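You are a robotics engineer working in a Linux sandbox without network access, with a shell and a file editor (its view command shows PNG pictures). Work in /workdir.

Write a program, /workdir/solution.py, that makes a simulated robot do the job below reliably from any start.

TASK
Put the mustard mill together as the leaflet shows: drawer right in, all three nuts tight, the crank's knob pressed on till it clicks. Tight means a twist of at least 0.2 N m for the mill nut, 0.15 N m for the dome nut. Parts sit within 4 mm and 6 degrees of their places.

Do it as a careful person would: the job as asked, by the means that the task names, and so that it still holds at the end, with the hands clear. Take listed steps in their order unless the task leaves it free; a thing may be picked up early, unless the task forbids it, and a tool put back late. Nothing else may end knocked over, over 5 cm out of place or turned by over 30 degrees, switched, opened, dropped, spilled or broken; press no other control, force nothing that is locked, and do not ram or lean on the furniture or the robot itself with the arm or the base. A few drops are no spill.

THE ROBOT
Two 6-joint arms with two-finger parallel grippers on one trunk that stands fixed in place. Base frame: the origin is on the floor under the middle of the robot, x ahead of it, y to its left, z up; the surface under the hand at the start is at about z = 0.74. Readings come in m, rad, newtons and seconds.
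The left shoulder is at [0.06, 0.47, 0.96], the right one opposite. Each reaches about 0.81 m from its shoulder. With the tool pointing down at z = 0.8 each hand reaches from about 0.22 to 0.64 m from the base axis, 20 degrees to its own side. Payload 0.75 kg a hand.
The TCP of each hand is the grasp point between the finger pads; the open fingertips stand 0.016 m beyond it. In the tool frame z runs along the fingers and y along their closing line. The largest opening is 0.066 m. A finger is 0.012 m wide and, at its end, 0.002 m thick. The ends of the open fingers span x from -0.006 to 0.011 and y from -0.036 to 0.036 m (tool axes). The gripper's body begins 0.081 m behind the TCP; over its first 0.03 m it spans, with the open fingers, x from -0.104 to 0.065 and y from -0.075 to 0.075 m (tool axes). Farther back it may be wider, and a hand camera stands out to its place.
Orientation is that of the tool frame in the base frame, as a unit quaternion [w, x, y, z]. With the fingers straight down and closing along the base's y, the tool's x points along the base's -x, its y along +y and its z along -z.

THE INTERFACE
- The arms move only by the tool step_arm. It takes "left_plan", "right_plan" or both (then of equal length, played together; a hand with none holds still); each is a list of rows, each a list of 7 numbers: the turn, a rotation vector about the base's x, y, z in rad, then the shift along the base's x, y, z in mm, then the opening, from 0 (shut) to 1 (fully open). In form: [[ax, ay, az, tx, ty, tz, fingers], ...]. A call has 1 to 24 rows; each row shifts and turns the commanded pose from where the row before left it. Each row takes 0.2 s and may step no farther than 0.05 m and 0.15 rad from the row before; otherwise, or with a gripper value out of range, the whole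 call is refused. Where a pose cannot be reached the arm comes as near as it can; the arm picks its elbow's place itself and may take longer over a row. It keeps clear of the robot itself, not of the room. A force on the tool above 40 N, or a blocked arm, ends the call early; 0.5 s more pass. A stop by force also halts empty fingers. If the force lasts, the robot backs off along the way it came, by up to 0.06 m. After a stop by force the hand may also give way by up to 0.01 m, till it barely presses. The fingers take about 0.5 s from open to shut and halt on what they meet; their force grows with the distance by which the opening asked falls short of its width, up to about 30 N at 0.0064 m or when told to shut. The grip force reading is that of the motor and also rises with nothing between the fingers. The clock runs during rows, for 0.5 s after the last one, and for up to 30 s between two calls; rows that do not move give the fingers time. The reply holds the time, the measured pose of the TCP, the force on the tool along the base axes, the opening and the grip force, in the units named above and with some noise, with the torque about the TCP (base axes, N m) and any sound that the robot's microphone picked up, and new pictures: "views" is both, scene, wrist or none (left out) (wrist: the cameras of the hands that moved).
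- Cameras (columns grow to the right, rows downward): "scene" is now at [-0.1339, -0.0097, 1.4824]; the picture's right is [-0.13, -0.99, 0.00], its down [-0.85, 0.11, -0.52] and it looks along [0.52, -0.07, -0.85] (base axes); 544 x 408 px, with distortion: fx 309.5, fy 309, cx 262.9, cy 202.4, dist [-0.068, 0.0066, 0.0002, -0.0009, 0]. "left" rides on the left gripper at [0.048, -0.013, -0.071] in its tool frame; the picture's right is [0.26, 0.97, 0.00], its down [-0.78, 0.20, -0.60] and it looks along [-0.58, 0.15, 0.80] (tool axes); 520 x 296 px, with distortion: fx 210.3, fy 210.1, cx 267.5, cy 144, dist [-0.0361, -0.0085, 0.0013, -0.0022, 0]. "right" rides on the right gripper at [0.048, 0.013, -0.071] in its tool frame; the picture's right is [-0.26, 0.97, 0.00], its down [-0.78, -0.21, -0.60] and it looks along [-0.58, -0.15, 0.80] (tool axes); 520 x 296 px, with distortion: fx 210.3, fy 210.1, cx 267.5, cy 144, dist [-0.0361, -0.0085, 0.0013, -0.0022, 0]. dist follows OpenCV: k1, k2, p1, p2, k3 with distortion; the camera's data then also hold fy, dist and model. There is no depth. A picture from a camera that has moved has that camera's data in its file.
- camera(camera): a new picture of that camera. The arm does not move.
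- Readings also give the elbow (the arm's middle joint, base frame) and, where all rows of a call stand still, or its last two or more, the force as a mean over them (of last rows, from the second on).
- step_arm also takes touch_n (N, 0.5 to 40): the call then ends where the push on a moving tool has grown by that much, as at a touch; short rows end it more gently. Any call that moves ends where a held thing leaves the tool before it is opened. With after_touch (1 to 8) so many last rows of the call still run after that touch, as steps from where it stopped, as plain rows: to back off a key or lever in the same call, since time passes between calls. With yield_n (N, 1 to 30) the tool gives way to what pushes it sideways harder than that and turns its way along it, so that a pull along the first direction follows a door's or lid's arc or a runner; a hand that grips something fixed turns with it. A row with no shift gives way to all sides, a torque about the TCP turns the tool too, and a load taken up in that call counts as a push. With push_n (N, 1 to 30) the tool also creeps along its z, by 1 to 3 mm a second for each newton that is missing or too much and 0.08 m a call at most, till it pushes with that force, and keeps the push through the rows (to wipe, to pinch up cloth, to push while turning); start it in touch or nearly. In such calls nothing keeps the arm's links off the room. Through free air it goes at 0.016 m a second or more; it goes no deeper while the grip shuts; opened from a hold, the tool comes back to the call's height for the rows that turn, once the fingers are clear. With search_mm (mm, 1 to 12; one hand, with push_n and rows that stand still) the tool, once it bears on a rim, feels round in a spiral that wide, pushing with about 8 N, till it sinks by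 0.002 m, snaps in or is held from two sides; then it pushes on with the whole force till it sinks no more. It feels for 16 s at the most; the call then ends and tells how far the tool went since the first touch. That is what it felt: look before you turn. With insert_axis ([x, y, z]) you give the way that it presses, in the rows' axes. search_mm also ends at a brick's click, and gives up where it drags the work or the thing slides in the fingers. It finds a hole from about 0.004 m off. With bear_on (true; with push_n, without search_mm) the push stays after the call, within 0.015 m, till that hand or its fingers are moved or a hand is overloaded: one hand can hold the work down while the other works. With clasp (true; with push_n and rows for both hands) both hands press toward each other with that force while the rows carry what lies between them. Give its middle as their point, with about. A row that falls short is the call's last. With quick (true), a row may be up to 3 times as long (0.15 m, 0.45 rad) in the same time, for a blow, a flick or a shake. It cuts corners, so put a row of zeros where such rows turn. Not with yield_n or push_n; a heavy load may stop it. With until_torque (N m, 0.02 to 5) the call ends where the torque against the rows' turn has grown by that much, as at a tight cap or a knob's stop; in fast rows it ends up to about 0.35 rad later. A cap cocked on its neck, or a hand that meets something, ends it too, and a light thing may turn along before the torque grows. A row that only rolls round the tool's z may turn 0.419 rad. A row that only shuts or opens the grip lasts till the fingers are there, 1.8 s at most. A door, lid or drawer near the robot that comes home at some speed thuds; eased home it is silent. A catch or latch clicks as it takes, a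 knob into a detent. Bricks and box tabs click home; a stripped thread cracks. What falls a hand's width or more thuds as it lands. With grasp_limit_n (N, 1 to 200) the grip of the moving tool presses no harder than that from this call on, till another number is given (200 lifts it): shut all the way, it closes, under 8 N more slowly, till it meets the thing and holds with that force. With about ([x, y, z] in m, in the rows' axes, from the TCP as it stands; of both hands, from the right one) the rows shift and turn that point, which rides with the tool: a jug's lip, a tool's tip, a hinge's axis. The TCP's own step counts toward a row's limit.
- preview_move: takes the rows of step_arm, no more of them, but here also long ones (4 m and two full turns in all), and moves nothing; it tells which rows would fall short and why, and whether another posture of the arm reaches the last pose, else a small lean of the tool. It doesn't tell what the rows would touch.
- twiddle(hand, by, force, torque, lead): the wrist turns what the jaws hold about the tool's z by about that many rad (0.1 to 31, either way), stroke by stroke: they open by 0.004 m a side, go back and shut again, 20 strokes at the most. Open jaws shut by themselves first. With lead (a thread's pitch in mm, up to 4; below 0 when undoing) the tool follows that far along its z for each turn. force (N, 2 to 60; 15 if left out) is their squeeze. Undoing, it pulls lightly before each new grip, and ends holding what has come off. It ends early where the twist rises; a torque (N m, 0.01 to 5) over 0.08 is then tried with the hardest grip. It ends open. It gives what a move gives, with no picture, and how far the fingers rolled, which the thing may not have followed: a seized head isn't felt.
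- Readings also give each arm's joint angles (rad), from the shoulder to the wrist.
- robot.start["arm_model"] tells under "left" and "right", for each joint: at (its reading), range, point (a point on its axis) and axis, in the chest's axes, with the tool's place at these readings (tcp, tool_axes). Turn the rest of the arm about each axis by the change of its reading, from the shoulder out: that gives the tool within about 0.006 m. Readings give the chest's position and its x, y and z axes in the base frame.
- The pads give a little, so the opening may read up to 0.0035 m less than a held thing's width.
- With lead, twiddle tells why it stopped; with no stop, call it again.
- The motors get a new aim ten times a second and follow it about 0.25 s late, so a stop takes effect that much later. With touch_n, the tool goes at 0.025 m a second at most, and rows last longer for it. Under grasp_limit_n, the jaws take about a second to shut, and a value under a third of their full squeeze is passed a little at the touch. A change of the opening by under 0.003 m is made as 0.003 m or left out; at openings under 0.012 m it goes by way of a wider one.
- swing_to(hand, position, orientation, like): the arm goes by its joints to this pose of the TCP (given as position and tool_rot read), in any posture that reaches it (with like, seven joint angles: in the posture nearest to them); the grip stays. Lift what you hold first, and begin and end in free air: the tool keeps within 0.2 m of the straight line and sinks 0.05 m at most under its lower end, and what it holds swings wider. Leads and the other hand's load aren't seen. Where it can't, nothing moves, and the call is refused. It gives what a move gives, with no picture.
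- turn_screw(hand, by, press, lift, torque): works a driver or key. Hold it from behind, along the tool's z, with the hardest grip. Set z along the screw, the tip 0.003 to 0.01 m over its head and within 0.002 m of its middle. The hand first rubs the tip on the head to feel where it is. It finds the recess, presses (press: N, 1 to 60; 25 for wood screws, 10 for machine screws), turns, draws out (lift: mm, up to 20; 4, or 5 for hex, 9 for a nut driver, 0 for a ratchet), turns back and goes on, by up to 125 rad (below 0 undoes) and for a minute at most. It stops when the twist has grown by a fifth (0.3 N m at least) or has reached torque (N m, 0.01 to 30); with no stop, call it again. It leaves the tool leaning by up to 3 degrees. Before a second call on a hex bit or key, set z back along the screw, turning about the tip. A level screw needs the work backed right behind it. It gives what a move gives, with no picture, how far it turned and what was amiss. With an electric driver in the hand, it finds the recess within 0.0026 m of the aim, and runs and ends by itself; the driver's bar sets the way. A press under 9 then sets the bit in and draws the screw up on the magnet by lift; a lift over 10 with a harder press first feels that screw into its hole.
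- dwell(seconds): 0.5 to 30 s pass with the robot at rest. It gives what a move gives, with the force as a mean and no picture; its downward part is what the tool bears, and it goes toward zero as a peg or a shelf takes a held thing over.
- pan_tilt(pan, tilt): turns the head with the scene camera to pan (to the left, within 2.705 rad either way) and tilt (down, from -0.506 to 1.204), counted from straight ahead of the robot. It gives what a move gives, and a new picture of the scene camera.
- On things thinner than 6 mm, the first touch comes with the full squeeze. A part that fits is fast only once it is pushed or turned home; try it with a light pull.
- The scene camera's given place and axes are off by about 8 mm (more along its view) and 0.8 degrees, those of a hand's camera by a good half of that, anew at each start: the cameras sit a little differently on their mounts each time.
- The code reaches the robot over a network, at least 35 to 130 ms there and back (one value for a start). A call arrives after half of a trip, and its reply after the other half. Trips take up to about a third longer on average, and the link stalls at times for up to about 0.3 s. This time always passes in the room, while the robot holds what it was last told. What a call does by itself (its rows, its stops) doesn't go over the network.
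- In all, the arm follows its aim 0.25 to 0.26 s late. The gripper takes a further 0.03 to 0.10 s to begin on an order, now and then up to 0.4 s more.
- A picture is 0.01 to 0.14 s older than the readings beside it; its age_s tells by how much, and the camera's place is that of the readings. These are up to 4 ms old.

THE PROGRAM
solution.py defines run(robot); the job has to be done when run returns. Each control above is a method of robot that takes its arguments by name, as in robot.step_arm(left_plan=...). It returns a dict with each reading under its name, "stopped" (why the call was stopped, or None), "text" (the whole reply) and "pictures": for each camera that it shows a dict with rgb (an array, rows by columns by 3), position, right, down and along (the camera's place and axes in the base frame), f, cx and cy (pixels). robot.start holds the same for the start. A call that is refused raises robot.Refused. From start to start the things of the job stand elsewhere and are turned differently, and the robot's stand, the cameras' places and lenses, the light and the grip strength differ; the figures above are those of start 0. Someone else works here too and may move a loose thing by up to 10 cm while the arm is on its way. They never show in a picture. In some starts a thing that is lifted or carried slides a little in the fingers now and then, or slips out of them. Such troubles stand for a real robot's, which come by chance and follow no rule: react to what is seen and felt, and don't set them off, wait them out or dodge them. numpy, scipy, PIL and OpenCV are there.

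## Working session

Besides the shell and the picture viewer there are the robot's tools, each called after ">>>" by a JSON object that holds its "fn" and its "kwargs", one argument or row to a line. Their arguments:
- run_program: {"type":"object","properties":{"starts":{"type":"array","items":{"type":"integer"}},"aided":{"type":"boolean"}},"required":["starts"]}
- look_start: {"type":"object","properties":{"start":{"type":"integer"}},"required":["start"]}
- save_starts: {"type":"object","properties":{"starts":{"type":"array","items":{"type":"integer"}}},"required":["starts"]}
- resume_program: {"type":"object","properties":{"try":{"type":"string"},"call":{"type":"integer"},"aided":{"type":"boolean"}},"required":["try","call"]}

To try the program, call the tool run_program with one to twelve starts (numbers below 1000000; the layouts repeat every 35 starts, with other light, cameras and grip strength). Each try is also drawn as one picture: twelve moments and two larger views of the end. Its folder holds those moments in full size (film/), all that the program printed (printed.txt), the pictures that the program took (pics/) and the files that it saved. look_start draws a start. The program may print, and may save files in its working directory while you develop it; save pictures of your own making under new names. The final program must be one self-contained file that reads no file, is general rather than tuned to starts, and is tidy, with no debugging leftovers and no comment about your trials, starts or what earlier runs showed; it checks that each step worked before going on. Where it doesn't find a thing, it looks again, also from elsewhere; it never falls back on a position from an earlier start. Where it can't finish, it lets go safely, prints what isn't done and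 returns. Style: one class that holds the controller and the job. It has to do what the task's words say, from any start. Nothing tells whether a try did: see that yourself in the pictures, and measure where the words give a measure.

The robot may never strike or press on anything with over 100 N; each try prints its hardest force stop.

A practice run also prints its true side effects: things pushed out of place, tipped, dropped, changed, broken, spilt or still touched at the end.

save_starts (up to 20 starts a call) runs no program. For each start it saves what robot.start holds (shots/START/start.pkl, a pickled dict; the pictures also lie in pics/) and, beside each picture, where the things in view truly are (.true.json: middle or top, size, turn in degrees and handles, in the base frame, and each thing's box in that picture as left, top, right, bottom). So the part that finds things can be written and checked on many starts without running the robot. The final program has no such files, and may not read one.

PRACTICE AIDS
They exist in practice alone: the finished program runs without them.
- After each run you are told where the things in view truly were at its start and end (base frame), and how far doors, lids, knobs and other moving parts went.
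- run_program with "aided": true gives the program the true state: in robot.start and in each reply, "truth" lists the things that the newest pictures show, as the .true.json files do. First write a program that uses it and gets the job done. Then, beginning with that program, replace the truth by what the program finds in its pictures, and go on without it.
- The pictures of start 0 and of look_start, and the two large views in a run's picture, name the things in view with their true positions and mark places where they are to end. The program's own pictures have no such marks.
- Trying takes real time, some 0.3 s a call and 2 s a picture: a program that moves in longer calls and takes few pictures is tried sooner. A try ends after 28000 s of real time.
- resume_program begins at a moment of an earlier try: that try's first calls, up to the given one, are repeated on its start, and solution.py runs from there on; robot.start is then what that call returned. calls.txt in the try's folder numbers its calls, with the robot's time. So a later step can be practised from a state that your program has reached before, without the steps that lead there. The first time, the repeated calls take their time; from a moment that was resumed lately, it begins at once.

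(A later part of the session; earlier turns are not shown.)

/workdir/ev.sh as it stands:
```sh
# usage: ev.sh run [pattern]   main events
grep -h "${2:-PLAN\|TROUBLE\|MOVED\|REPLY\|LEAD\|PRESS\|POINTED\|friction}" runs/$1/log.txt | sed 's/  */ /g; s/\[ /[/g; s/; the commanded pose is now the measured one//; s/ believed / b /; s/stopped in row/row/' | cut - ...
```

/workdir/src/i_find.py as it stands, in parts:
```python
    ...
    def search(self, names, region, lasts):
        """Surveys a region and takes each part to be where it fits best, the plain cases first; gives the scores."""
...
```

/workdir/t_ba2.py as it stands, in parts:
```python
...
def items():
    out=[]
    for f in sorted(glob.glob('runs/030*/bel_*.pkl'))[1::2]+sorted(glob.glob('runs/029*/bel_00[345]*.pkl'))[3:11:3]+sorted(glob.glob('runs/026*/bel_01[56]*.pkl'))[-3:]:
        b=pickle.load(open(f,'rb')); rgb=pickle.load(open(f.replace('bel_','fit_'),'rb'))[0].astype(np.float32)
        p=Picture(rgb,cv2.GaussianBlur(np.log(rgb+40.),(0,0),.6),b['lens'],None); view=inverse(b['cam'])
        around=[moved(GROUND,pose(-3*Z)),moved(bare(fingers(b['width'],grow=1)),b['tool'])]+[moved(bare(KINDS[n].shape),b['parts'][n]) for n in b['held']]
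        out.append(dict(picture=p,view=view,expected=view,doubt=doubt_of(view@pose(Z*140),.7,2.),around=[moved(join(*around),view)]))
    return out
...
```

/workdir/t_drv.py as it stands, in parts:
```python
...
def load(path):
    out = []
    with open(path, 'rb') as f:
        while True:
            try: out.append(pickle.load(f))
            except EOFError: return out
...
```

```bash
cd /workdir && for k in 71 79 96; do echo == $k; sh ev.sh 048_start$k "PLAN\|TROUBLE\|MOVED\|REPLY\|LEAD\|FINDS crank\|FINDS pillar\|INSPECT" 200 | tail -32; done
```

```text
== 71
[344 806s] FINDS pillar 2 0.73 [17 68 6] t97 y-4 | 0.72 [27 70 9] t89 y0 | 0.68 [21 70 10] t89 y1 || true [0. -54. 96.] yaw -50.0 tilt 0 
[344 806s] FINDS pillar 2 0.69 [17 67 5] t98 y-5 || true [0. -54. 96.] yaw -50.0 tilt 0 
[376 892s] FINDS pillar 2 0.75 [17 69 8] t90 y-0 | 0.65 [2 69 8] t90 y-0 | 0.57 [-7 71 9] t89 y1 || true [0. -54. 96.] yaw -50.0 tilt 0 
[376 892s] FINDS pillar 2 0.75 [17 69 8] t90 y-0 | 0.65 [2 69 8] t90 y-0 | 0.57 [-7 71 9] t89 y1 || true [0. -54. 96.] yaw -50.0 tilt 0 
[376 892s] INSPECT pillar 2
[382 917s] FINDS pillar 2 0.80 [15 68 6] t92 y-1 | 0.79 [20 69 9] t89 y0 | 0.68 [25 70 10] t87 y1 || true [0. -54. 96.] yaw -50.0 tilt 0 
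[382 917s] FINDS pillar 2 0.80 [15 68 5] t91 y-0 || true [0. -54. 96.] yaw -50.0 tilt 0 
[382 917s] TROUBLE no hand can bring the pillar to its place ['put_on:1899']
[411 993s] FINDS pillar 2 0.71 [17 69 5] t91 y-0 | 0.65 [-8 70 9] t90 y0 | 0.62 [31 69 8] t90 y-180 || true [0. -54. 96.] yaw -50.0 tilt 0 
[411 993s] FINDS pillar 2 0.71 [17 69 5] t91 y-0 | 0.65 [-8 70 9] t90 y0 | 0.62 [31 69 8] t90 y-180 || true [0. -54. 96.] yaw -50.0 tilt 0 
[411 993s] INSPECT pillar 2
[416 1013s] FINDS pillar 2 0.76 [19 69 6] t87 y1 | 0.76 [20 68 5] t93 y-2 | 0.72 [14 68 4] t98 y-5 || true [0. -54. 96.] yaw -50.0 tilt 0 
[416 1013s] FINDS pillar 2 0.77 [28 69 6] t87 y2 || true [0. -54. 96.] yaw -50.0 tilt 0 
[416 1013s] TROUBLE no hand can bring the pillar to its place ['put_on:1899']
[454 1120s] FINDS pillar 2 0.84 [31 68 6] t87 y1 | 0.68 [20 69 9] t90 y0 | 0.66 [21 49 9] t90 y84 || true [0. -54. 96.] yaw -50.0 tilt 0 
[454 1120s] FINDS pillar 2 0.84 [31 68 6] t87 y1 | 0.68 [20 69 9] t90 y0 | 0.66 [21 49 9] t90 y84 || true [0. -54. 96.] yaw -50.0 tilt 0 
[454 1120s] INSPECT pillar 2
[460 1141s] FINDS pillar 2 0.77 [31 67 5] t81 y6 | 0.75 [31 69 6] t88 y1 | 0.72 [33 68 5] t94 y-3 || true [0. -54. 96.] yaw -50.0 tilt 0 
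[460 1141s] FINDS pillar 2 0.75 [31 67 4] t84 y4 || true [0. -54. 96.] yaw -50.0 tilt 0 
[460 1141s] TROUBLE no hand can bring the pillar to its place ['put_on:1899']
[491 1223s] FINDS pillar 2 0.88 [33 67 3] t83 y3 | 0.73 [30 70 8] t90 y-180 | 0.58 [1 70 9] t90 y-0 || true [0. -54. 96.] yaw -50.0 tilt 0 
[491 1223s] FINDS pillar 2 0.88 [33 67 3] t83 y3 | 0.73 [30 70 8] t90 y-180 | 0.58 [1 70 9] t90 y-0 || true [0. -54. 96.] yaw -50.0 tilt 0 
[491 1223s] INSPECT pillar 2
[497 1243s] FINDS pillar 2 0.78 [33 66 2] t81 y4 | 0.76 [34 66 1] t75 y9 | 0.71 [34 67 4] t98 y-5 || true [0. -54. 96.] yaw -50.0 tilt 0 
[497 1243s] FINDS pillar 2 0.78 [33 66 2] t84 y3 || true [0. -54. 96.] yaw -50.0 tilt 0 
[497 1243s] TROUBLE no hand can bring the pillar to its place ['put_on:1899']
[536 1346s] FINDS pillar 2 0.82 [33 67 3] t87 y1 | 0.77 [30 70 9] t90 y-0 | 0.64 [53 47 9] t90 y90 || true [0. -54. 96.] yaw -50.0 tilt 0 
[536 1346s] FINDS pillar 2 0.82 [33 67 3] t87 y1 | 0.77 [30 70 9] t90 y-0 | 0.64 [53 47 9] t90 y90 || true [0. -54. 96.] yaw -50.0 tilt 0 
[536 1346s] INSPECT pillar 2
[542 1366s] FINDS pillar 2 0.81 [33 66 2] t79 y7 | 0.74 [34 66 2] t98 y-6 | 0.72 [32 67 5] t87 y2 || true [0. -54. 96.] yaw -50.0 tilt 0 
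[542 1366s] FINDS pillar 2 0.80 [33 66 2] t81 y5 || true [0. -54. 96.] yaw -50.0 tilt 0 
[542 1366s] TROUBLE no hand can bring the pillar to its place ['put_on:1899']
== 79
[333 660s] FINDS crank 0.80 [-116 261 18] t7 y65 | 0.64 [-116 264 23] t5 y-116 | 0.60 [-119 256 25] t14 y63 || true [-113. 261. 18.] yaw 64.0 tilt 33 
[333 660s] FINDS crank 0.80 [-116 261 18] t7 y65 | 0.64 [-116 264 23] t5 y-116 | 0.60 [-119 256 25] t14 y63 || true [-113. 261. 18.] yaw 64.0 tilt 33 
[333 660s] INSPECT crank
[338 678s] FINDS crank 1.07 [-113 259 17] t33 y-25 | 0.67 [-115 261 10] t9 y63 | 0.67 [-117 262 11] t2 y65 || true [-113. 261. 18.] yaw 64.0 tilt 33 
[338 678s] FINDS crank 1.07 [-113 259 17] t33 y-25 || true [-113. 261. 18.] yaw 64.0 tilt 33 
[338 678s] TROUBLE no hand can bring the crank to its place ['put_on:1899']
[353 717s] FINDS crank 1.02 [-112 260 14] t37 y-24 | 0.76 [-117 262 14] t10 y64 | 0.66 [-116 266 14] t18 y-121 || true [-113. 261. 18.] yaw 64.0 tilt 33 
[353 717s] INSPECT crank
[358 734s] FINDS crank 1.06 [-113 260 16] t33 y-24 || true [-113. 261. 18.] yaw 64.0 tilt 33 
[358 734s] FINDS crank 1.06 [-113 260 16] t33 y-24 || true [-113. 261. 18.] yaw 64.0 tilt 33 
[358 734s] TROUBLE no hand can bring the crank to its place ['put_on:1899']
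[372 771s] FINDS crank 0.99 [-113 259 14] t35 y-25 | 0.72 [-118 261 15] t8 y65 | 0.71 [-114 265 8] t24 y-122 || true [-113. 261. 18.] yaw 64.0 tilt 33 
[372 771s] INSPECT crank
[377 789s] FINDS crank 1.08 [-113 260 16] t33 y-24 | 0.59 [-118 262 15] t21 y65 || true [-113. 261. 18.] yaw 64.0 tilt 33 
[377 789s] FINDS crank 1.08 [-113 260 16] t34 y-24 || true [-113. 261. 18.] yaw 64.0 tilt 33 
[377 789s] TROUBLE no hand can bring the crank to its place ['put_on:1899']
[393 835s] FINDS crank 0.87 [-114 260 14] t24 y65 | 0.62 [-117 265 12] t23 y-119 || true [-113. 261. 18.] yaw 64.0 tilt 33 
[393 835s] FINDS crank 0.87 [-114 260 14] t24 y65 | 0.62 [-117 265 12] t23 y-119 || true [-113. 261. 18.] yaw 64.0 tilt 33 
[393 835s] INSPECT crank
[398 852s] FINDS crank 0.99 [-113 259 17] t31 y-25 || true [-113. 261. 18.] yaw 64.0 tilt 33 
[398 852s] FINDS crank 0.99 [-113 259 17] t32 y-25 || true [-113. 261. 18.] yaw 64.0 tilt 33 
[398 852s] TROUBLE no hand can bring the crank to its place ['put_on:1899']
[412 885s] FINDS crank 0.95 [-113 259 14] t28 y-23 | 0.54 [-112 266 17] t27 y30 || true [-113. 261. 18.] yaw 64.0 tilt 33 
[412 885s] INSPECT crank
[417 900s] FINDS crank 1.05 [-113 259 17] t33 y-25 | 0.71 [-115 261 10] t4 y64 | 0.69 [-117 260 16] t8 y65 || true [-113. 261. 18.] yaw 64.0 tilt 33 
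[417 900s] FINDS crank 1.05 [-113 259 17] t33 y-25 || true [-113. 261. 18.] yaw 64.0 tilt 33 
[417 900s] TROUBLE no hand can bring the crank to its place ['put_on:1899']
[432 932s] FINDS crank 1.01 [-113 259 14] t35 y-23 | 0.73 [-117 262 14] t2 y64 | 0.62 [-115 270 16] t16 y-118 || true [-113. 261. 18.] yaw 64.0 tilt 33 
[432 932s] INSPECT crank
[437 951s] FINDS crank 1.10 [-113 260 16] t33 y-24 | 0.59 [-119 262 15] t21 y65 || true [-113. 261. 18.] yaw 64.0 tilt 33 
[437 951s] FINDS crank 1.10 [-113 260 16] t33 y-24 || true [-113. 261. 18.] yaw 64.0 tilt 33 
[437 951s] TROUBLE no hand can bring the crank to its place ['put_on:1899']
== 96
[59 175s] INSPECT bridge
[64 189s] INSPECT knob
[69 206s] INSPECT mill nut 1
[74 219s] INSPECT mill nut 2
[79 233s] INSPECT pillar 2
[84 243s] FINDS pillar 2 1.04 [80 -108 26] t1 y-2 || true [78. -109. 29.] yaw -85.0 tilt 0 
[84 243s] FINDS pillar 2 1.04 [80 -108 25] t0 y-2 || true [78. -109. 29.] yaw -85.0 tilt 0 
[84 243s] PLAN drawer left board [-188.8 106.3 -0. ] cost 2.4 pick az 6 lean 1 place az 0 lean 0
[103 276s] MOVED drawer: true [-166. 120. 18.] yaw -60.0 tilt 0 | b [-165.5 121.5 19.4] tilt 1.2 yaw 30 [138.5 109.4]
[103 276s] PLAN drawer right mill [-50.3 0. 12.2] cost 1.3 pick az 32 lean 21 place az 0 lean 20
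[133 324s] MOVED drawer: true [-24. 1. 30.] yaw -90.0 tilt 0 | b [-23.4 1.2 30.2] tilt 1.2 yaw 0 [0.8 1.8]
[133 324s] PLAN ring right mill [0. 0. 59.3] cost 3.6 pick az -64 lean 40 place az 0 lean 40
[162 369s] MOVED ring: true [1. 0. 72.] yaw -18.0 tilt 0 | b [1.5 -0.7 72.2] tilt 0.4 yaw -1 [0.1 1.3]
[162 369s] PLAN cone right mill [0. 0. 51.2] cost 0.9 pick az 104 lean 35 place az 15 lean 35
[195 423s] MOVED cone: true [-1. 0. 112.] yaw -105.0 tilt 0 | b [0.6 -0.5 113.3] tilt 0.7 yaw 15 [0.6 1.1]
[195 423s] PLAN pillar 1 right mill [0. -54.3 67.1] cost 2.0 pick az 59 lean 35 place az 60 lean 35
[226 473s] MOVED pillar 1: true [0. -54. 96.] yaw -150.0 tilt 0 | b [-0.5 -53.1 95.8] tilt 0.6 yaw 60 [-0.1 1.2]
[226 473s] PLAN pillar 2 right mill [0. 54.3 67.1] cost 2.8 pick az 57 lean 45 place az 30 lean 45
[256 520s] MOVED pillar 2: true [0. 54. 96.] yaw -108.0 tilt 0 | b [-0. 54.4 95.6] tilt 0.8 yaw 30 [-0.3 1.4]
[256 520s] PLAN bridge left board [-194.2 151.3 0. ] cost 10.2 pick az 11 lean 2 place az 0 lean 0
[274 550s] MOVED bridge: true [-196. 149. 5.] yaw -90.0 tilt 0 | b [-195.4 150.1 6.3] tilt 1.5 yaw 180 [-123.8 246.7]
[274 550s] PLAN bridge right mill [0. 0. 125.1] cost 5.1 pick az 90 lean 52 place az 90 lean 50
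[316 612s] MOVED bridge: true [0. 0. 130.] yaw -89.0 tilt 0 | b [1.2 -0.7 129.5] tilt 1.4 yaw -0 [-0.5 1.3]
[316 612s] PLAN crank left mill [0. 0. 153.2] cost 16.9 pick az -30 lean 52 place az -50 lean 52
[332 636s] TROUBLE the crank is not seen in the hand ['put_on:1901', 'move:2051', 'move:1531', 'pick:1448']
[354 674s] FINDS crank 1.02 [-129 337 10] t2 y180 | 0.78 [-129 336 9] t4 y1 | 0.75 [-123 337 10] t9 y-179 || true [-130. 336. 13.] yaw -180.0 tilt 0 
[354 674s] INSPECT crank
[359 689s] FINDS crank 1.04 [-128 336 13] t2 y180 || true [-130. 336. 13.] yaw -180.0 tilt 0 
[359 689s] FINDS crank 1.03 [-128 336 13] t1 y180 || true [-130. 336. 13.] yaw -180.0 tilt 0 
[359 689s] PLAN crank left mill [0. 0. 153.2] cost 18.4 pick az -20 lean 51 place az -50 lean 52
[404 765s] MOVED crank: true [-35. 19. 161.] yaw 151.0 tilt 9 | b [-34. 18.8 162.3] tilt 8.6 yaw 150 [1.8 1.3]
[404 765s] LEAD ('left', 45, 0) 10.717889205412414 10
```

```bash
cd /workdir && cat src/d_search.py; grep -n "pillar" runs/048_start71/log.txt | head -30 | cut -c1-220
```

```text
# ---------------------------------------------------------------- searching pictures

# camera: its pose over the board; hands: their solids there at the time
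View = namedtuple('View', 'picture camera hands')
# At every second pixel of a view: its likeness to each colour, and the depth and colour of the things known.
Study = namedtuple('Study', 'view likeness depth colours')
Find = namedtuple('Find', 'score pose doubt')
# Lightness, warmth and greenness of a tone, and those of each colour as it looks from afar, with their spreads.
HUE_AXES = np.array([(1 / 3, 1 / 3, 1 / 3), (1, 0, -1), (-0.5, 1, -0.5)])
HUES = np.array([(5.42, 0.04, 0.01), (4.72, 0.42, -0.04), (4.78, 0.47, -0.015), (4.9, 0.43, 0.05), (4.58, 0.01, 0), (4.42, 0.03, 0),
                 (4.76, 0.01, 0), (4.83, 0.78, 0.2), (4.68, 0.58, -0.23), (5.08, 0.04, 0)])
HUE_SPREADS = (0.22, 0.06, 0.03) + np.abs(HUES[:, 1:]) @ ((0.12, 0.14, 0), (0, 0, 0.18)) - np.outer(np.arange(10) == WHITE, 0.07 * X)
CELL, LAYERS = 4.0, np.array([4, 11, 18, 26, 35, 45, 56, 72, 92, 112])


def backdrop(view, solids):
    """The depth and the colour of the solids at every second pixel of a view."""
    rows, columns = view.picture.rgb[::2, ::2].shape[:2]
    rays = rays_of(view.picture.lens, 2 * lattice(range(columns), range(rows)))
    return [a.reshape(rows, columns) for a in cast(moved(solids, inverse(view.camera)), np.zeros(3), rays)]


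def white_sheet(picture, view, corners, places, yaws):
    """The pose at which a white quadrangle stands out most from all round it but the robot's trunk, and by how much."""
    rim = join(*(line(corners[i - 1], corners[i], spacing=25) for i in range(4)))
    inward = 9 * np.cross(unit(np.cross(corners[1] - corners[0], corners[2] - corners[1])), rim.tangents)
    blue = cv2.GaussianBlur(picture.tone[..., 2], (0, 0), 1.0)
    trunk = backdrop(View(picture, picture.given, NOTHING), moved(bare(TRUNK), pose(25 * X)))[0] < np.inf
    blue[cv2.resize(trunk.astype(np.uint8), blue.shape[::-1]) > 0] = np.nan

    def blue_at(points, yaw):
        return sample(blue, project(picture.lens, apply(view, places[:, None] + points @ turn(Z, yaw).T)))

    contrasts = np.array([np.nan_to_num(blue_at(rim.points + inward, yaw) - blue_at(rim.points - inward, yaw)).mean(1) for yaw in yaws])
    i, j = np.unravel_index(contrasts.argmax(), contrasts.shape)
    return pose(places[j], turn(Z, yaws[i])), contrasts.max()


def study_of(view, furniture):
    """The colours are taken as under an even white light, going by the board or else by the table."""
    depth, colours = backdrop(view, join(furniture, view.hands))
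    rgb = cv2.GaussianBlur(view.picture.rgb, (0, 0), 0.9)[::2, ::2]
    ground = WHITE if (colours == WHITE).sum() > 300 else TABLE
    if (colours == ground).any():
        rgb = rgb * COLOURS[ground] / np.maximum(np.percentile(rgb[colours == ground], 60, axis=0), 5)
    light = ndimage.grey_closing(np.where(colours == WHITE, rgb[..., 2] / COLOURS[WHITE, 2], 0), 41)
    light = ndimage.gaussian_filter(np.where(light > 0.5, np.clip(light, 0.7, 1.6), 1), 3)
    hues = np.log(rgb / light[..., None] + 40) @ HUE_AXES.T
    likeness = np.exp(-0.5 * (((hues[:, :, None] - HUES) / HUE_SPREADS) ** 2).sum(-1))
    return Study(view, likeness, np.minimum(depth, 9999).astype(np.float32), colours)


def take_in(study, solids):
    """Adds to the things known in a study."""
    depth, colours = backdrop(study.view, solids)
    nearer = depth < study.depth
    study.depth[nearer], study.colours[nearer] = depth[nearer], colours[nearer]


def votes(study, points, colours):
    """How well a study shows the points, and that times how much they look like these colours rather than like what is known."""
    points = apply(inverse(study.view.camera), points)
    pixels = project(study.view.picture.lens, points)
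    shown = in_frame(study.view.picture, pixels) & (points[..., 2] > 30)
    column, row = np.moveaxis((pixels * shown[..., None] / 2).round().astype(int), -1, 0)
    shown &= cv2.erode(study.depth, np.ones((3, 3)))[row, column] > points[..., 2] - 12
    like, known = study.likeness[row, column, colours], study.colours[row, column]
    usual = study.likeness[row, column, np.where((0 <= known) & (known < STEEL), known, colours)]
    weight = shown * (250 / np.maximum(np.linalg.norm(points, axis=-1), 200)) ** 3
    return np.array([weight, weight * ((like - usual) / (like + usual + 0.15) - 0.3 * (like < 0.03))])


def ground_under(places):
    x, y = places[..., :1], places[..., 1:2]
    return places * (1, 1, 0) + Z * np.where((BOARD[0] < x) & (x < BOARD[1]) & (BOARD[2] < y) & (y < BOARD[3]), 0, TABLE_TOP)


@functools.cache
def core(sort):
    """Some points just under a part's surface, with their colours."""
    kind_, points, colours = KINDS[sort], [], []
    targets = lattice(*(np.linspace(a, b, int((b - a) / 5) + 3)[1:-1] for a, b in zip(kind_.skin.min(0), kind_.skin.max(0))))
    for way in (X, -X, Y, -Y, Z, Z):
        rays = unit(targets - 2000 * way)
        depth, colour = cast(kind_.shape, 2000 * way, rays)
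        points += list(2000 * way + rays[colour >= 0] * (depth[colour >= 0, None] + 2))
        colours += list(colour[colour >= 0])
    pick = np.random.default_rng(0).permutation(len(points))[:70]
    return np.array(points)[pick], np.array(colours)[pick]


def mismatch(kind_, a, b):
    """By what distance and angle a part's pose differs from the nearest twin of another."""
    middle, axis = pose(kind_.middle), Z if len(kind_.twins) >= len(SPINS) else X
    return np.array([apart(a @ middle, b @ middle)[0],
                     min(angle_between(a[:3, :3] @ axis, (b @ twin)[:3, :3] @ axis) for twin in (kind_.twins[0], kind_.twins[-1]))])


def proposals(sort, studies, region):
    """The poses in a region (x0, x1, y0, y1) at which the studies show most of a part's colours, the best first."""
    kind_, (points, colours), options = KINDS[sort], core(sort), []
    xs, ys = np.arange(*region[:2], CELL), np.arange(*region[2:], CELL)
    places = ground_under(lattice(xs, ys, [0])).reshape(len(ys), len(xs), 3)

    @functools.cache
    def agreement(colour, layer):
        weight, total = sum(votes(study, places + LAYERS[layer] * Z, colour) for study in studies)
        return np.pad(total / (weight + 0.4), 25, constant_values=-0.3)

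    for rest, lift in itertools.product(kind_.rests, (0, 7)):
        for yaw in range(0, 360, 360 if len(kind_.twins) >= len(SPINS) and rest[2, 2] > 0.99 else 15):
            lie = pose(lift * Z, turn(Z, yaw)) @ rest
            at = apply(lie, points)
            cells = zip(colours, np.abs(at[:, 2:] - LAYERS).argmin(1), (at[:, :2] / CELL).round().astype(int) + 25)
            score = np.mean([agreement(colour, layer)[j:j + len(ys), i:i + len(xs)] for colour, layer, (i, j) in cells], 0)
            peaks = np.argwhere((score == ndimage.maximum_filter(score, 7)) & (score > 0.03))
            options += [(score[j, i] - lift / 200, pose(places[j, i]) @ lie) for j, i in peaks]
    chosen = []
    for _, m in sorted(options, key=lambda option: -option[0]):
        others = np.reshape([mismatch(kind_, m, other) for other in chosen], (-1, 2))
        if (others > (14, 35)).any(1).all() and (others[:, 0] < 25).sum() < 4:
            chosen.append(m)
            yield m


def refined(sort, m, sway, studies, furniture):
    """Draws a part's pose onto its edges in the views that show it best, tilting it by about the sway, and scores it."""
    kind_, (points, colours), matches = KINDS[sort], core(sort), {}
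    doubt = doubt_of(pose(kind_.middle, m[:3, :3].T), (sway, sway, 7), (3, 3, 0.5 + sway / 3))
    clear = np.array([votes(study, apply(m, points), colours)[0].mean() for study in studies])
    best = [i for i in np.argsort(-clear)[:4] if clear[i] > 0.15 * clear.max()]
    for i in best + best[:2]:
        view = studies[i].view
        expected = inverse(view.camera) @ m
        slopes = adjoint(expected)
        spread = slopes @ doubt @ slopes.T + doubt_of(expected @ pose(kind_.middle), 0.7, 1.3)
        found = fit(view.picture, kind_.shape, expected, spread, [moved(join(furniture, view.hands), inverse(view.camera))], 2)
        matches[i] = found.match
        if found.match > 0.4:
            gain = np.linalg.solve(spread, slopes @ doubt).T
            m, doubt = m @ pose_of(gain @ motion_of(found.view @ inverse(expected))), doubt - gain @ (spread - found.doubt) @ gain.T
    weight, total = sum(votes(study, apply(m, points), colours) for study in studies).mean(1)
    match = sum(clear[i] * match for i, match in matches.items()) / (clear[best].sum() + 0.03)
    return Find(match + 0.5 * total / (weight + 0.2), m, doubt)


def hole_shown(m, views):
    """How much the views speak for, or against, a dark hole in the foot of a knob at this pose."""
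    total = 0.0
    for view in views:
        seen, picture = inverse(view.camera) @ m, view.picture
        middle, rim = (sample(picture.tone[..., 0], project(picture.lens, apply(seen, circle(r, 0).points))) for r in (2, 8.5))
        total += max(unit(seen[:3, 3]) @ seen[:3, 2] - 0.25, 0) * (np.median(rim) - np.percentile(middle, 30) - 0.3)
    return total
32:[52 126s] FINDS pillar 1 0.94 [  75 -105   28] t1 y0 | 0.79 [  43 -145   29] t0 y-1 | 0.78 [-26   1   9] t90 y91 ||  true [  73. -105.   29.] yaw -2.0 tilt 0 
33:[52 126s] FINDS pillar 2 0.78 [-26   1   9] t90 y91 | 0.77 [  43 -145   29] t0 y-1 | 0.72 [-32   2  16] t90 y-89 ||  true [  73. -105.   29.] yaw -2.0 tilt 0 
36:[52 126s] FINDS pillar 2 0.78 [-26   1   9] t90 y91 | 0.77 [  43 -145   29] t0 y-1 | 0.72 [-32   2  16] t90 y-89 ||  true [  73. -105.   29.] yaw -2.0 tilt 0 
81:[79 233s] INSPECT pillar 1
86:[83 240s] FINDS pillar 1 1.10 [  76 -103   26] t0 y1 ||  true [  73. -105.   29.] yaw -2.0 tilt 0 
87:[83 240s] FINDS pillar 1 1.10 [  76 -103   26] t0 y1 ||  true [  73. -105.   29.] yaw -2.0 tilt 0 
95:[87 250s] INSPECT pillar 2
100:[91 259s] FINDS pillar 2 0.89 [-20   1  11] t77 y96 | 0.87 [-29   0   9] t92 y88 | 0.15 [-26   1   9] t105 y91 ||  true [  73. -105.   29.] yaw -2.0 tilt 0 
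101:[91 259s] FINDS pillar 2 0.00 [-20   1  11] t77 y96 ||  true [  73. -105.   29.] yaw -2.0 tilt 0 
112:[118 326s] FINDS pillar 2 0.65 [-6  7  9] t90 y-163 | 0.59 [-16  -5   9] t90 y135 | 0.56 [-21  14   9] t90 y-124 ||  true [  73. -105.   29.] yaw -2.0 tilt 0 
113:[118 326s] FINDS pillar 2 0.65 [-6  7  9] t90 y-163 | 0.59 [-16  -5   9] t90 y135 | 0.56 [-21  14   9] t90 y-124 ||  true [  73. -105.   29.] yaw -2.0 tilt 0 
114:[118 326s] INSPECT pillar 2
214:[235 519s] PLAN pillar 1 right mill [  0.  -54.3  67.1] cost 2.8 pick az 61 lean 45 place az 15 lean 45
215:[239 543s] look r right 0.86/149 0.2mm 0.1d; mill 0.63/181 1.7mm 0.4d; pillar 1 0.72/90 1.2mm 0.2d
216:[241 546s] look r right 0.88/149 0.2mm 0.1d; mill 0.74/106 0.6mm 0.3d; pillar 1 0.59/107 1.2mm 2.5d
220:[247 552s] look r pillar 1 0.83/96 1.7mm 1.4d; mill 0.77/229 0.8mm 0.6d
222:[251 563s] look l left 0.97/118 0.1mm 0.0d; mill 0.69/62 1.6mm 0.2d; board! 0.96/11 0.8mm 0.3d; pillar 1 0.86/36 0.8mm 0.2d
223:[252 563s] look r pillar 1 0.87/97 0.3mm 0.2d; mill 0.72/32 2.2mm 0.3d
224:[253 563s] look r pillar 1 0.88/97 0.2mm 0.1d; mill 0.71/32 0.3mm 0.0d
226:[255 565s] look l left 0.97/108 0.0mm 0.0d; mill 0.69/61 0.6mm 0.2d; board! 0.93/11 0.3mm 0.2d; pillar 1 0.79/35 0.1mm 0.2d
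230:[258 569s] PASSED pillar 1 80 calls 6
233:[263 576s] look l left 0.99/97 0.1mm 0.0d; mill 0.66/59 0.9mm 0.1d; board! 0.93/9 0.6mm 0.2d; pillar 1! 0.83/7 0.5mm 0.1d
234:[264 576s] look r right 0.91/148 0.2mm 0.1d; mill 0.59/313 0.6mm 0.2d; board 0.84/13 0.1mm 0.0d; pillar 1 0.91/76 2.8mm 0.6d
235:[264 576s] MOVED pillar 1: true [  0. -54.  96.] yaw -50.0 tilt 0 | believed [  3.6 -53.   95. ] tilt 0.9 yaw 16 [-0.9  3.4]
237:[264 576s] CHECKPOINT pillar1 call 264 shots 91 cpu 126
238:[264 576s] TROUBLE no hand can bring the pillar to its place ['put_on:1899']
251:[301 680s] FINDS pillar 2 0.69 [-9 70  9] t90 y0 | 0.67 [31 70  8] t90 y180 | 0.64 [10 70  8] t90 y0 ||  true [  0. -54.  96.] yaw -50.0 tilt 0 
252:[301 680s] FINDS pillar 2 0.69 [-9 70  9] t90 y0 | 0.67 [31 70  8] t90 y180 | 0.64 [10 70  8] t90 y0 ||  true [  0. -54.  96.] yaw -50.0 tilt 0 
253:[301 680s] INSPECT pillar 2
258:[307 705s] FINDS pillar 2 0.81 [-6 70  9] t89 y0 | 0.77 [-10  70   9] t91 y-1 | 0.76 [-15  69   7] t94 y-2 ||  true [  0. -54.  96.] yaw -50.0 tilt 0 
```

```bash
cd /workdir && grep -n "crank" runs/048_start79/log.txt | head -30 | cut -c1-220; for k in 74 73 47 55 50; do echo == $k; sh ev.sh 048_start$k "PLAN crank\|TROUBLE\|MOVED crank\|REPLY\|LEAD\|PASSED crank\|END\|PASSED drawer" 200 | tail -32; done
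```

```text
25:[50 111s] FINDS crank 0.89 [-117  263   16] t11 y67 | 0.69 [-118  266   17] t14 y-117 ||  true [-118.  264.   19.] yaw 67.0 tilt 15 
35:[50 111s] FINDS crank 0.89 [-117  263   16] t11 y67 | 0.69 [-118  266   17] t14 y-117 ||  true [-118.  264.   19.] yaw 67.0 tilt 15 
74:[75 212s] INSPECT crank
79:[81 229s] FINDS crank 1.01 [-117  263   18] t13 y67 ||  true [-118.  264.   19.] yaw 67.0 tilt 15 
80:[81 229s] FINDS crank 1.01 [-117  263   18] t13 y67 ||  true [-118.  264.   19.] yaw 67.0 tilt 15 
269:[314 616s] PLAN crank left mill [  0.    0.  153.2] cost 5.1 pick az -107 lean 47 place az -40 lean 45
270:[318 630s] look l left 0.90/145 0.1mm 0.1d; mill 0.68/334 1.5mm 0.5d; crank! 0.28/216 0.4mm 4.3d
271:[318 630s] TROUBLE the crank is not where it was ['put_on:1901', 'move:2051', 'move:1531', 'pick:1436']
276:[333 660s] FINDS crank 0.80 [-116  261   18] t7 y65 | 0.64 [-116  264   23] t5 y-116 | 0.60 [-119  256   25] t14 y63 ||  true [-113.  261.   18.] yaw 64.0 tilt 33 
277:[333 660s] FINDS crank 0.80 [-116  261   18] t7 y65 | 0.64 [-116  264   23] t5 y-116 | 0.60 [-119  256   25] t14 y63 ||  true [-113.  261.   18.] yaw 64.0 tilt 33 
278:[333 660s] INSPECT crank
283:[338 678s] FINDS crank 1.07 [-113  259   17] t33 y-25 | 0.67 [-115  261   10] t9 y63 | 0.67 [-117  262   11] t2 y65 ||  true [-113.  261.   18.] yaw 64.0 tilt 33 
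284:[338 678s] FINDS crank 1.07 [-113  259   17] t33 y-25 ||  true [-113.  261.   18.] yaw 64.0 tilt 33 
286:[338 678s] TROUBLE no hand can bring the crank to its place ['put_on:1899']
291:[353 717s] FINDS crank 1.02 [-112  260   14] t37 y-24 | 0.76 [-117  262   14] t10 y64 | 0.66 [-116  266   14] t18 y-121 ||  true [-113.  261.   18.] yaw 64.0 tilt 33 
292:[353 717s] INSPECT crank
297:[358 734s] FINDS crank 1.06 [-113  260   16] t33 y-24 ||  true [-113.  261.   18.] yaw 64.0 tilt 33 
298:[358 734s] FINDS crank 1.06 [-113  260   16] t33 y-24 ||  true [-113.  261.   18.] yaw 64.0 tilt 33 
300:[358 734s] TROUBLE no hand can bring the crank to its place ['put_on:1899']
305:[372 771s] FINDS crank 0.99 [-113  259   14] t35 y-25 | 0.72 [-118  261   15] t8 y65 | 0.71 [-114  265    8] t24 y-122 ||  true [-113.  261.   18.] yaw 64.0 tilt 33 
306:[372 771s] INSPECT crank
311:[377 789s] FINDS crank 1.08 [-113  260   16] t33 y-24 | 0.59 [-118  262   15] t21 y65 ||  true [-113.  261.   18.] yaw 64.0 tilt 33 
312:[377 789s] FINDS crank 1.08 [-113  260   16] t34 y-24 ||  true [-113.  261.   18.] yaw 64.0 tilt 33 
314:[377 789s] TROUBLE no hand can bring the crank to its place ['put_on:1899']
319:[393 835s] FINDS crank 0.87 [-114  260   14] t24 y65 | 0.62 [-117  265   12] t23 y-119 ||  true [-113.  261.   18.] yaw 64.0 tilt 33 
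320:[393 835s] FINDS crank 0.87 [-114  260   14] t24 y65 | 0.62 [-117  265   12] t23 y-119 ||  true [-113.  261.   18.] yaw 64.0 tilt 33 
321:[393 835s] INSPECT crank
326:[398 852s] FINDS crank 0.99 [-113  259   17] t31 y-25 ||  true [-113.  261.   18.] yaw 64.0 tilt 33 
327:[398 852s] FINDS crank 0.99 [-113  259   17] t32 y-25 ||  true [-113.  261.   18.] yaw 64.0 tilt 33 
329:[398 852s] TROUBLE no hand can bring the crank to its place ['put_on:1899']
== 74
[123 295s] PASSED drawer 85 calls 6
[321 608s] PLAN crank left mill [0. 0. 153.2] cost 9.0 pick az 42 lean 51 place az -50 lean 52
[357 673s] PASSED crank 19 calls 16
[366 689s] PASSED crank 8 calls 9
[371 693s] MOVED crank: true [-33. 20. 163.] yaw 150.0 tilt 5 | b [-32.3 19.5 164.5] tilt 4.5 yaw 149 [1.1 1.7]
[371 693s] LEAD ('left', 70, 0) 10.754552027115594 10
[382 712s] END crank: true [-20. 37. 160.] yaw 118.0 tilt 10 | b [-18. 35.9 160.8] tilt 9.9 yaw 118
== 73
[125 303s] PASSED drawer 85 calls 6
[318 606s] PLAN crank left board [-195.7 52.7 -0. ] cost 13.1 pick az 76 lean 19 place az 0 lean 0
[337 638s] MOVED crank: true [-195. 91. 13.] yaw 90.0 tilt 0 | b [-195.4 89.3 13.4] tilt 1.0 yaw 90 [-153.5 203.3]
[337 638s] PLAN crank left mill [0. 0. 153.2] cost 6.7 pick az -71 lean 51 place az -50 lean 52
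[357 671s] PASSED crank 19 calls 6
[366 688s] PASSED crank 8 calls 9
[371 693s] MOVED crank: true [-11. 37. 164.] yaw 107.0 tilt 3 | b [-10.5 36. 165. ] tilt 3.3 yaw 107 [0.8 0.5]
[371 693s] LEAD ('left', 45, 0) 4.745290070949352 4
[381 712s] END crank: true [-17. 36. 164.] yaw 116.0 tilt 3 | b [-16.1 33.6 164.9] tilt 3.5 yaw 116
== 47
[91 238s] PASSED drawer 85 calls 6
[279 535s] PLAN crank left board [-196.2 157.1 0. ] cost 8.6 pick az -87 lean 6 place az 0 lean 0
[299 569s] MOVED crank: true [-186. 121. 13.] yaw -75.0 tilt 0 | b [-197.3 119. 13. ] tilt 0.6 yaw -93 [-153.3 251.2]
[299 569s] PLAN crank right mill [0. 0. 153.2] cost 5.8 pick az 102 lean 25 place az -15 lean 25
[323 614s] PASSED crank 19 calls 6
[329 620s] PASSED crank 8 calls 6
[334 624s] MOVED crank: true [-38. 11. 161.] yaw 165.0 tilt 9 | b [-37.3 8.8 159.9] tilt 11.1 yaw 164 [0.5 1.9]
[334 624s] LEAD ('left', 45, 0) 14.617721311055599 14
[346 650s] END crank: true [-18. 36. 161.] yaw 116.0 tilt 9 | b [-17.6 35.3 161.5] tilt 9.7 yaw 115
== 55
[122 326s] PASSED drawer 85 calls 6
[264 563s] REPLY {'stopped': 'row 1 (right hand): the held thing left the tool', 'stopped in row 1 (right hand)': 'the held thing left the tool; the commanded pose is now the measured one'}
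[264 563s] TROUBLE the right arm row 1 (right hand): the held thing left the tool ['put_on:1901', 'move:2051', 'move:1532', 'place:1497', 'travel:1286', 'drive:2069', 'drive:1177']
[341 699s] PLAN crank left board [-116.3 117.8 0. ] cost 7.5 pick az -84 lean 6 place az 0 lean 0
[364 739s] MOVED crank: true [-136. 152. 13.] yaw 120.0 tilt 0 | b [-135.9 150.7 14. ] tilt 1.1 yaw 120 [-152.9 166.7]
[364 739s] PLAN crank right mill [0. 0. 153.2] cost 3.6 pick az 86 lean 1 place az 0 lean 0
[391 789s] PASSED crank 19 calls 6
[400 805s] PASSED crank 8 calls 9
[405 809s] MOVED crank: true [-25. 31. 166.] yaw 129.0 tilt 0 | b [-23.6 29.7 166.3] tilt 0.6 yaw 129 [0.1 0.6]
[405 809s] LEAD ('left', 70, 0) 5.694577240603082 5
[417 831s] END crank: true [-18. 37. 161.] yaw 115.0 tilt 9 | b [-17. 35.9 160.6] tilt 8.5 yaw 115
== 50
[153 358s] PASSED drawer 85 calls 6
[335 630s] PLAN crank left mill [0. 0. 153.2] cost 6.8 pick az -37 lean 38 place az -40 lean 38
[361 673s] PASSED crank 19 calls 6
[370 689s] PASSED crank 8 calls 9
[375 693s] MOVED crank: true [-25. 32. 161.] yaw 128.0 tilt 9 | b [-23.5 30.9 161.4] tilt 9.7 yaw 127 [1.4 1. ]
[375 693s] LEAD ('left', 70, 0) 4.766650595873117 4
[388 713s] END crank: true [-20. 36. 161.] yaw 118.0 tilt 10 | b [-18.8 35.7 161.5] tilt 10.1 yaw 117
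```

```bash
cd /workdir && cat > t_hist.py <<'EOF'
import sys,pickle,glob,numpy as np
np.set_printoptions(precision=0,suppress=True)
last=None
for f in sorted(glob.glob(f'runs/{sys.argv[1]}/fit_*.pkl')):
    d=pickle.load(open(f,'rb'))
    for o in d['truth'] or []:
        if sys.argv[2] in o['name']:
            c=np.array(o['centre'])*1000-d['axis']; cur=(*c.round(),o['yaw'],o['tilt'])
            if last is None or np.abs(np.array(cur)-last).max()>1.5: print(f[-8:-4],c,o['yaw'],o['tilt']); last=np.array(cur)
EOF
python3 t_hist.py 048_start79 "red crank"; sh ev.sh 048_start79 "PLAN\|MOVED" | tail -9; cat fits.py | head -40
```

```text
0008 [-118.  264.   19.] 67.0 15
0133 [-114.  261.   18.] 65.0 35
0257 [-113.  261.   18.] 64.0 33
[196 430s] PLAN pillar 2 right mill [0. -54.3 67.1] cost 2.2 pick az 45 lean 35 place az 45 lean 35
[224 477s] MOVED pillar 2: true [1. -54. 96.] yaw -96.0 tilt 0 | b [1.1 -53.6 96. ] tilt 0.7 yaw 45 [0.1 0.8]
[224 477s] PLAN pillar 1 right mill [0. 54.3 67.1] cost 5.2 pick az 30 lean 50 place az 30 lean 50
[258 529s] MOVED pillar 1: true [1. 54. 96.] yaw -87.0 tilt 0 | b [1.1 54.5 95.8] tilt 0.2 yaw 31 [-0.1 1.8]
[258 529s] PLAN bridge left board [-194.9 92.4 -0. ] cost 11.3 pick az 5 lean 2 place az 0 lean 0
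[278 563s] MOVED bridge: true [-196. 92. 5.] yaw -90.0 tilt 0 | b [-196.3 91.7 5.9] tilt 2.1 yaw -180 [-124.2 217.4]
[278 563s] PLAN bridge right mill [0. 0. 125.1] cost 6.5 pick az 89 lean 52 place az 90 lean 50
[314 616s] MOVED bridge: true [0. 0. 130.] yaw -90.0 tilt 0 | b [1.2 0.4 130.1] tilt 0.6 yaw -0 [0. 1.2]
[314 616s] PLAN crank left mill [0. 0. 153.2] cost 5.1 pick az -107 lean 47 place az -40 lean 45
# usage: fits.py run n1 n2 ... [-s scale] [-c cols] [-z x0,y0,x1,y1]
exec(open('/workdir/dev.py').read())
a=sys.argv[1:]; opt={'-s':'1.3','-c':'2','-z':None}
for k in opt:
    if k in a: i=a.index(k); opt[k]=a[i+1]; del a[i:i+2]
raw='-r' in a
if raw: a.remove('-r')
d=sorted(glob.glob(f'/workdir/runs/{a[0]}*'))[0]; ims=[]
for n in a[1:]:
    if ':' in n: r,n=n.split(':'); d=sorted(glob.glob(f'/workdir/runs/{r}*'))[0]
    D=pickle.load(open(f'{d}/fit_{int(n):04d}.pkl','rb')); rgb,dots,label=cv2.imdecode(D['png'],1),D['dots'] or [(np.zeros((0,2)),np.zeros(0))],D['label']
    px=np.concatenate([p for p,f in dots]); f=np.concatenate([f for p,f in dots])
    if raw: px=px[:0]
    crop=None if opt['-z'] is None else tuple(map(int,opt['-z'].split(',')))
    ims.append(draw(Picture(rgb.astype(np.float32),None,None,None),px,s=float(opt['-s']),cols=[(0,255*min(1,2*x),255*min(1,2-2*x)) for x in f],crop=crop,flip=rgb.shape[0]<300,label=n+' '+label))
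sheet(ims,int(opt['-c']))
```

```bash
cd /workdir && ls runs/048_start79/fit_03[1-5]*; python3 fits.py 048_start79 318 335 338 355 -r -s 1.5
```

```text
runs/048_start79/fit_0313.pkl
runs/048_start79/fit_0314.pkl
runs/048_start79/fit_0318.pkl
runs/048_start79/fit_0326.pkl
runs/048_start79/fit_0328.pkl
runs/048_start79/fit_0331.pkl
runs/048_start79/fit_0333.pkl
runs/048_start79/fit_0336.pkl
runs/048_start79/fit_0338.pkl
runs/048_start79/fit_0345.pkl
runs/048_start79/fit_0347.pkl
runs/048_start79/fit_0350.pkl
runs/048_start79/fit_0353.pkl
runs/048_start79/fit_0356.pkl
runs/048_start79/fit_0358.pklTraceback (most recent call last):
  File "/workdir/fits.py", line 11, in <module>
    D=pickle.load(open(f'{d}/fit_{int(n):04d}.pkl','rb')); rgb,dots,label=cv2.imdecode(D['png'],1),D['dots'] or [(np.zeros((0,2)),np.zeros(0))],D['label']
                  ~~~~^^^^^^^^^^^^^^^^^^^^^^^^^^^^^^^^^^
FileNotFoundError: [Errno 2] No such file or directory: '/workdir/runs/048_start79/fit_0335.pkl'
```

```bash
cd /workdir && python3 fits.py 048_start79 318 336 338 356 -r -s 1.5
```

```text
(no output)
```

View /workdir/pics/m.png

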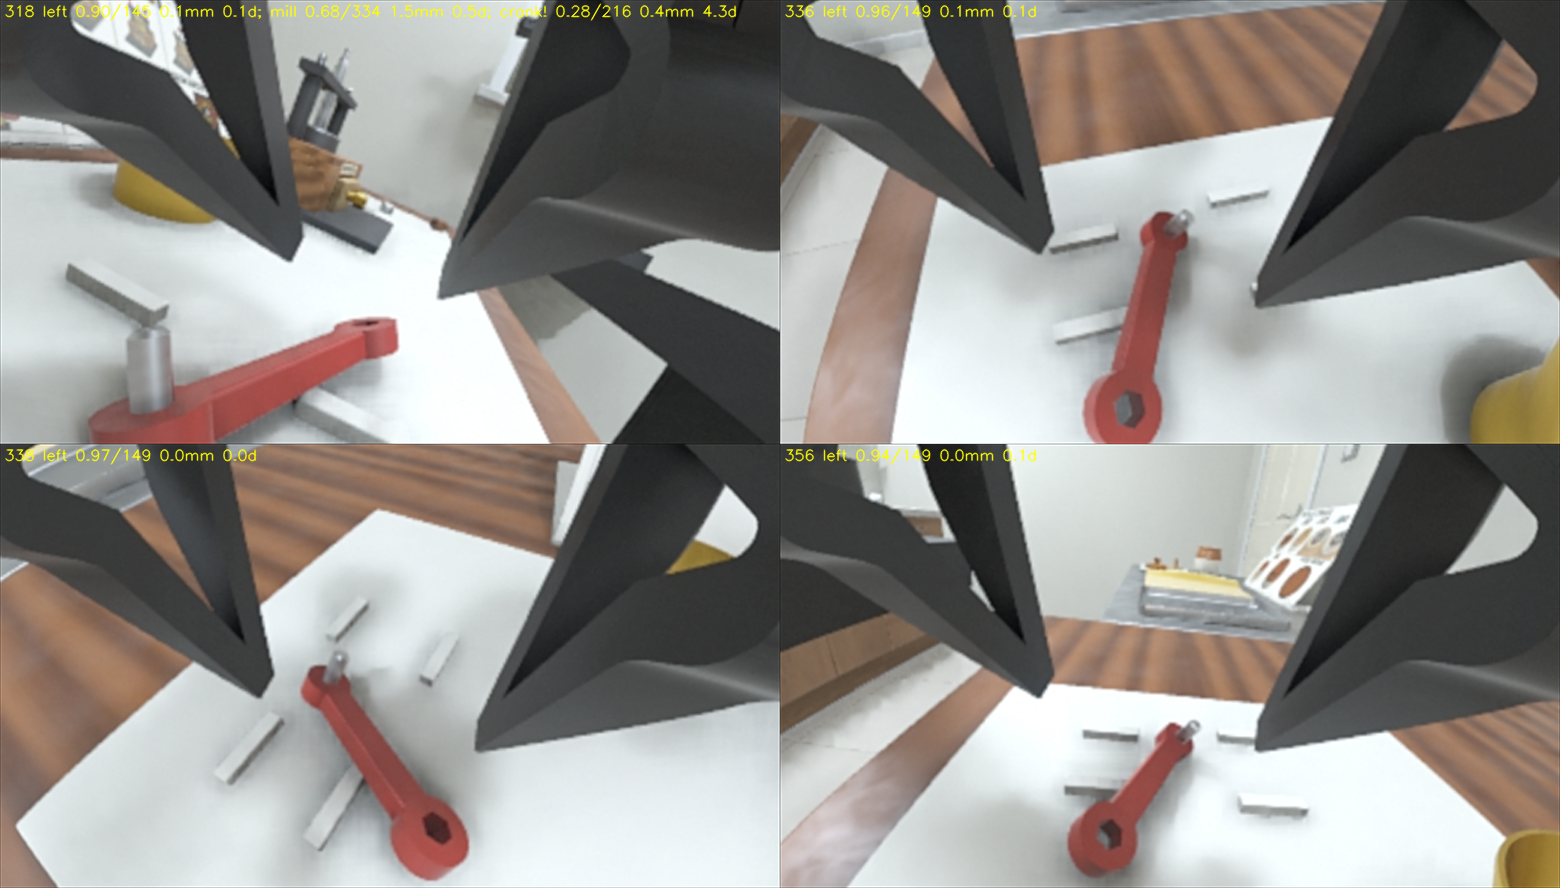

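```bash
cd /workdir && cat > t_sc.py <<'EOF'
import glob,re,numpy as np,collections
good=collections.defaultdict(list); bad=[]
for f in sorted(glob.glob('runs/0[34]*/log.txt')):
    if f[5:8]<'035': continue
    L=open(f).read().split('\n'); 
    for i,l in enumerate(L):
        if 'INSPECT' in l:
            name=l.split('INSPECT ')[1]; last=None
            for m in L[i+1:i+14]:
                if 'INSPECT' in m or 'PLAN' in m or 'CHECK' in m or 'TROUBLE' in m: break
                if 'FINDS '+name in m: 
                    if last is not None and m.split(']')[0]!=last.split(']')[0]: break
                    last=m
            if last and 'true [' in last:
                sc=float(last.split('FINDS '+name)[1].split()[0]); p=np.array(re.search(r'\[([^\]]*)\] t\d',last).group(1).split(),float)
                t=np.array(re.search(r'true \[([^\]]*)\]',last).group(1).split(),float)
                (good[name.rstrip(' 12')].append(sc) if np.linalg.norm(p-t)<10 else bad.append((f[5:17],name,sc,p.astype(int).tolist(),t.astype(int).tolist())))
for k,v in good.items(): print(k,len(v),np.sort(v)[:8],np.median(v))
for b in bad: print(b)
EOF
python3 t_sc.py; sh ev.sh 048_start55 "PLAN\|MOVED\|FINDS\|TROUBLE\|JUMP" | sed -n '/^\[2[4-9]/p' | cut -c1-200
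```

```text
hopper 31 [0.31 0.84 0.85 0.85 0.88 0.88 0.88 0.89] 0.91
bridge 35 [1.06 1.1  1.13 1.13 1.13 1.15 1.15 1.15] 1.18
knob 45 [0.79 0.85 0.88 1.09 1.13 1.14 1.16 1.18] 1.25
crank 46 [-0.06  0.69  0.74  0.8   0.85  0.9   0.92  0.92] 0.965
mill nut 41 [0.81 0.84 0.91 0.93 0.93 0.98 0.98 0.98] 1.16
pillar 32 [0.76 0.87 0.87 0.88 0.88 0.91 0.94 0.95] 1.11
dome nut 13 [0.87 0.9  0.91 0.91 0.92 0.94 1.   1.02] 1.0
ring 10 [0.75 0.8  0.99 1.02 1.02 1.03 1.03 1.04] 1.025
cone 5 [0.85 0.98 1.01 1.04 1.05] 1.01
drawer 4 [0.89 0.9  1.01 1.03] 0.9550000000000001
('037_start20/', 'hopper', 0.88, [-5, 182, 25], [27, 181, 25])
('037_start20/', 'bridge', 1.1, [-82, 290, 11], [-50, 290, 12])
('037_start20/', 'ring', 0.94, [-221, 22, 12], [-189, 21, 13])
('037_start20/', 'knob', 1.27, [-173, -328, 10], [-141, -327, 13])
('037_start20/', 'mill nut 2', 1.16, [-50, -227, 3], [-19, -228, 7])
('037_start20/', 'cone', 0.94, [-222, -104, 61], [-189, -105, 61])
('037_start20/', 'pillar 1', 1.18, [39, -263, 25], [70, -262, 29])
('037_start20/', 'pillar 2', 1.18, [15, -179, 26], [47, -181, 29])
('037_start20/', 'crank', 1.0, [-150, 348, 16], [-118, 347, 17])
('037_start26/', 'pillar 2', 1.04, [84, -105, 21], [78, -109, 29])
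('041_start48/', 'crank', 0.41, [36, 42, 13], [-19, 38, 146])
('041_start65/', 'pillar 2', 0.0, [-19, 2, 13], [108, -159, 17])
('041_start65/', 'pillar 2', 0.63, [-8, -7, 10], [108, -159, 17])
('048_start71/', 'pillar 2', 0.0, [-20, 1, 11], [73, -105, 29])
('048_start71/', 'pillar 2', 0.81, [-5, 70, 9], [0, -54, 96])
('048_start71/', 'pillar 2', 0.69, [17, 67, 5], [0, -54, 96])
('048_start71/', 'pillar 2', 0.8, [15, 68, 5], [0, -54, 96])
('048_start71/', 'pillar 2', 0.77, [28, 69, 6], [0, -54, 96])
('048_start71/', 'pillar 2', 0.75, [31, 67, 4], [0, -54, 96])
('048_start71/', 'pillar 2', 0.78, [33, 66, 2], [0, -54, 96])
('048_start71/', 'pillar 2', 0.8, [33, 66, 2], [0, -54, 96])
[250 540s] MOVED pillar 2: true [0. 55. 96.] yaw 6.0 tilt 0 | b [-0.1 53.8 95.3] tilt 0.2 yaw 15 [-0.6 0.9]
[250 540s] PLAN bridge right mill [0. 0. 125.1] cost 6.0 pick az 86 lean 30 place az 90 lean 30
[264 563s] TROUBLE the right arm row 1 (right hand): the held thing left the tool ['put_on:1901', 'move:2051', 'move:1532', 'place:1497', 'travel:1286', 'drive:2069', 'dr
[281 600s] FINDS bridge 1.22 [-48 290 8] t1 y1 | 0.99 [-48 280 11] t0 y0 | 0.79 [-47 230 7] t0 y0 || true [-48. 290. 12.] yaw -90.0 tilt 0 
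[286 618s] FINDS bridge 1.23 [-48 290 12] t2 y1 | 1.07 [-48 289 11] t25 y1 || true [-48. 290. 12.] yaw -90.0 tilt 0 
[286 618s] FINDS bridge 1.23 [-48 290 12] t2 y1 || true [-48. 290. 12.] yaw -90.0 tilt 0 
[286 618s] PLAN bridge left board [-134.9 180.9 0. ] cost 7.1 pick az 31 lean 2 place az 0 lean 0
```

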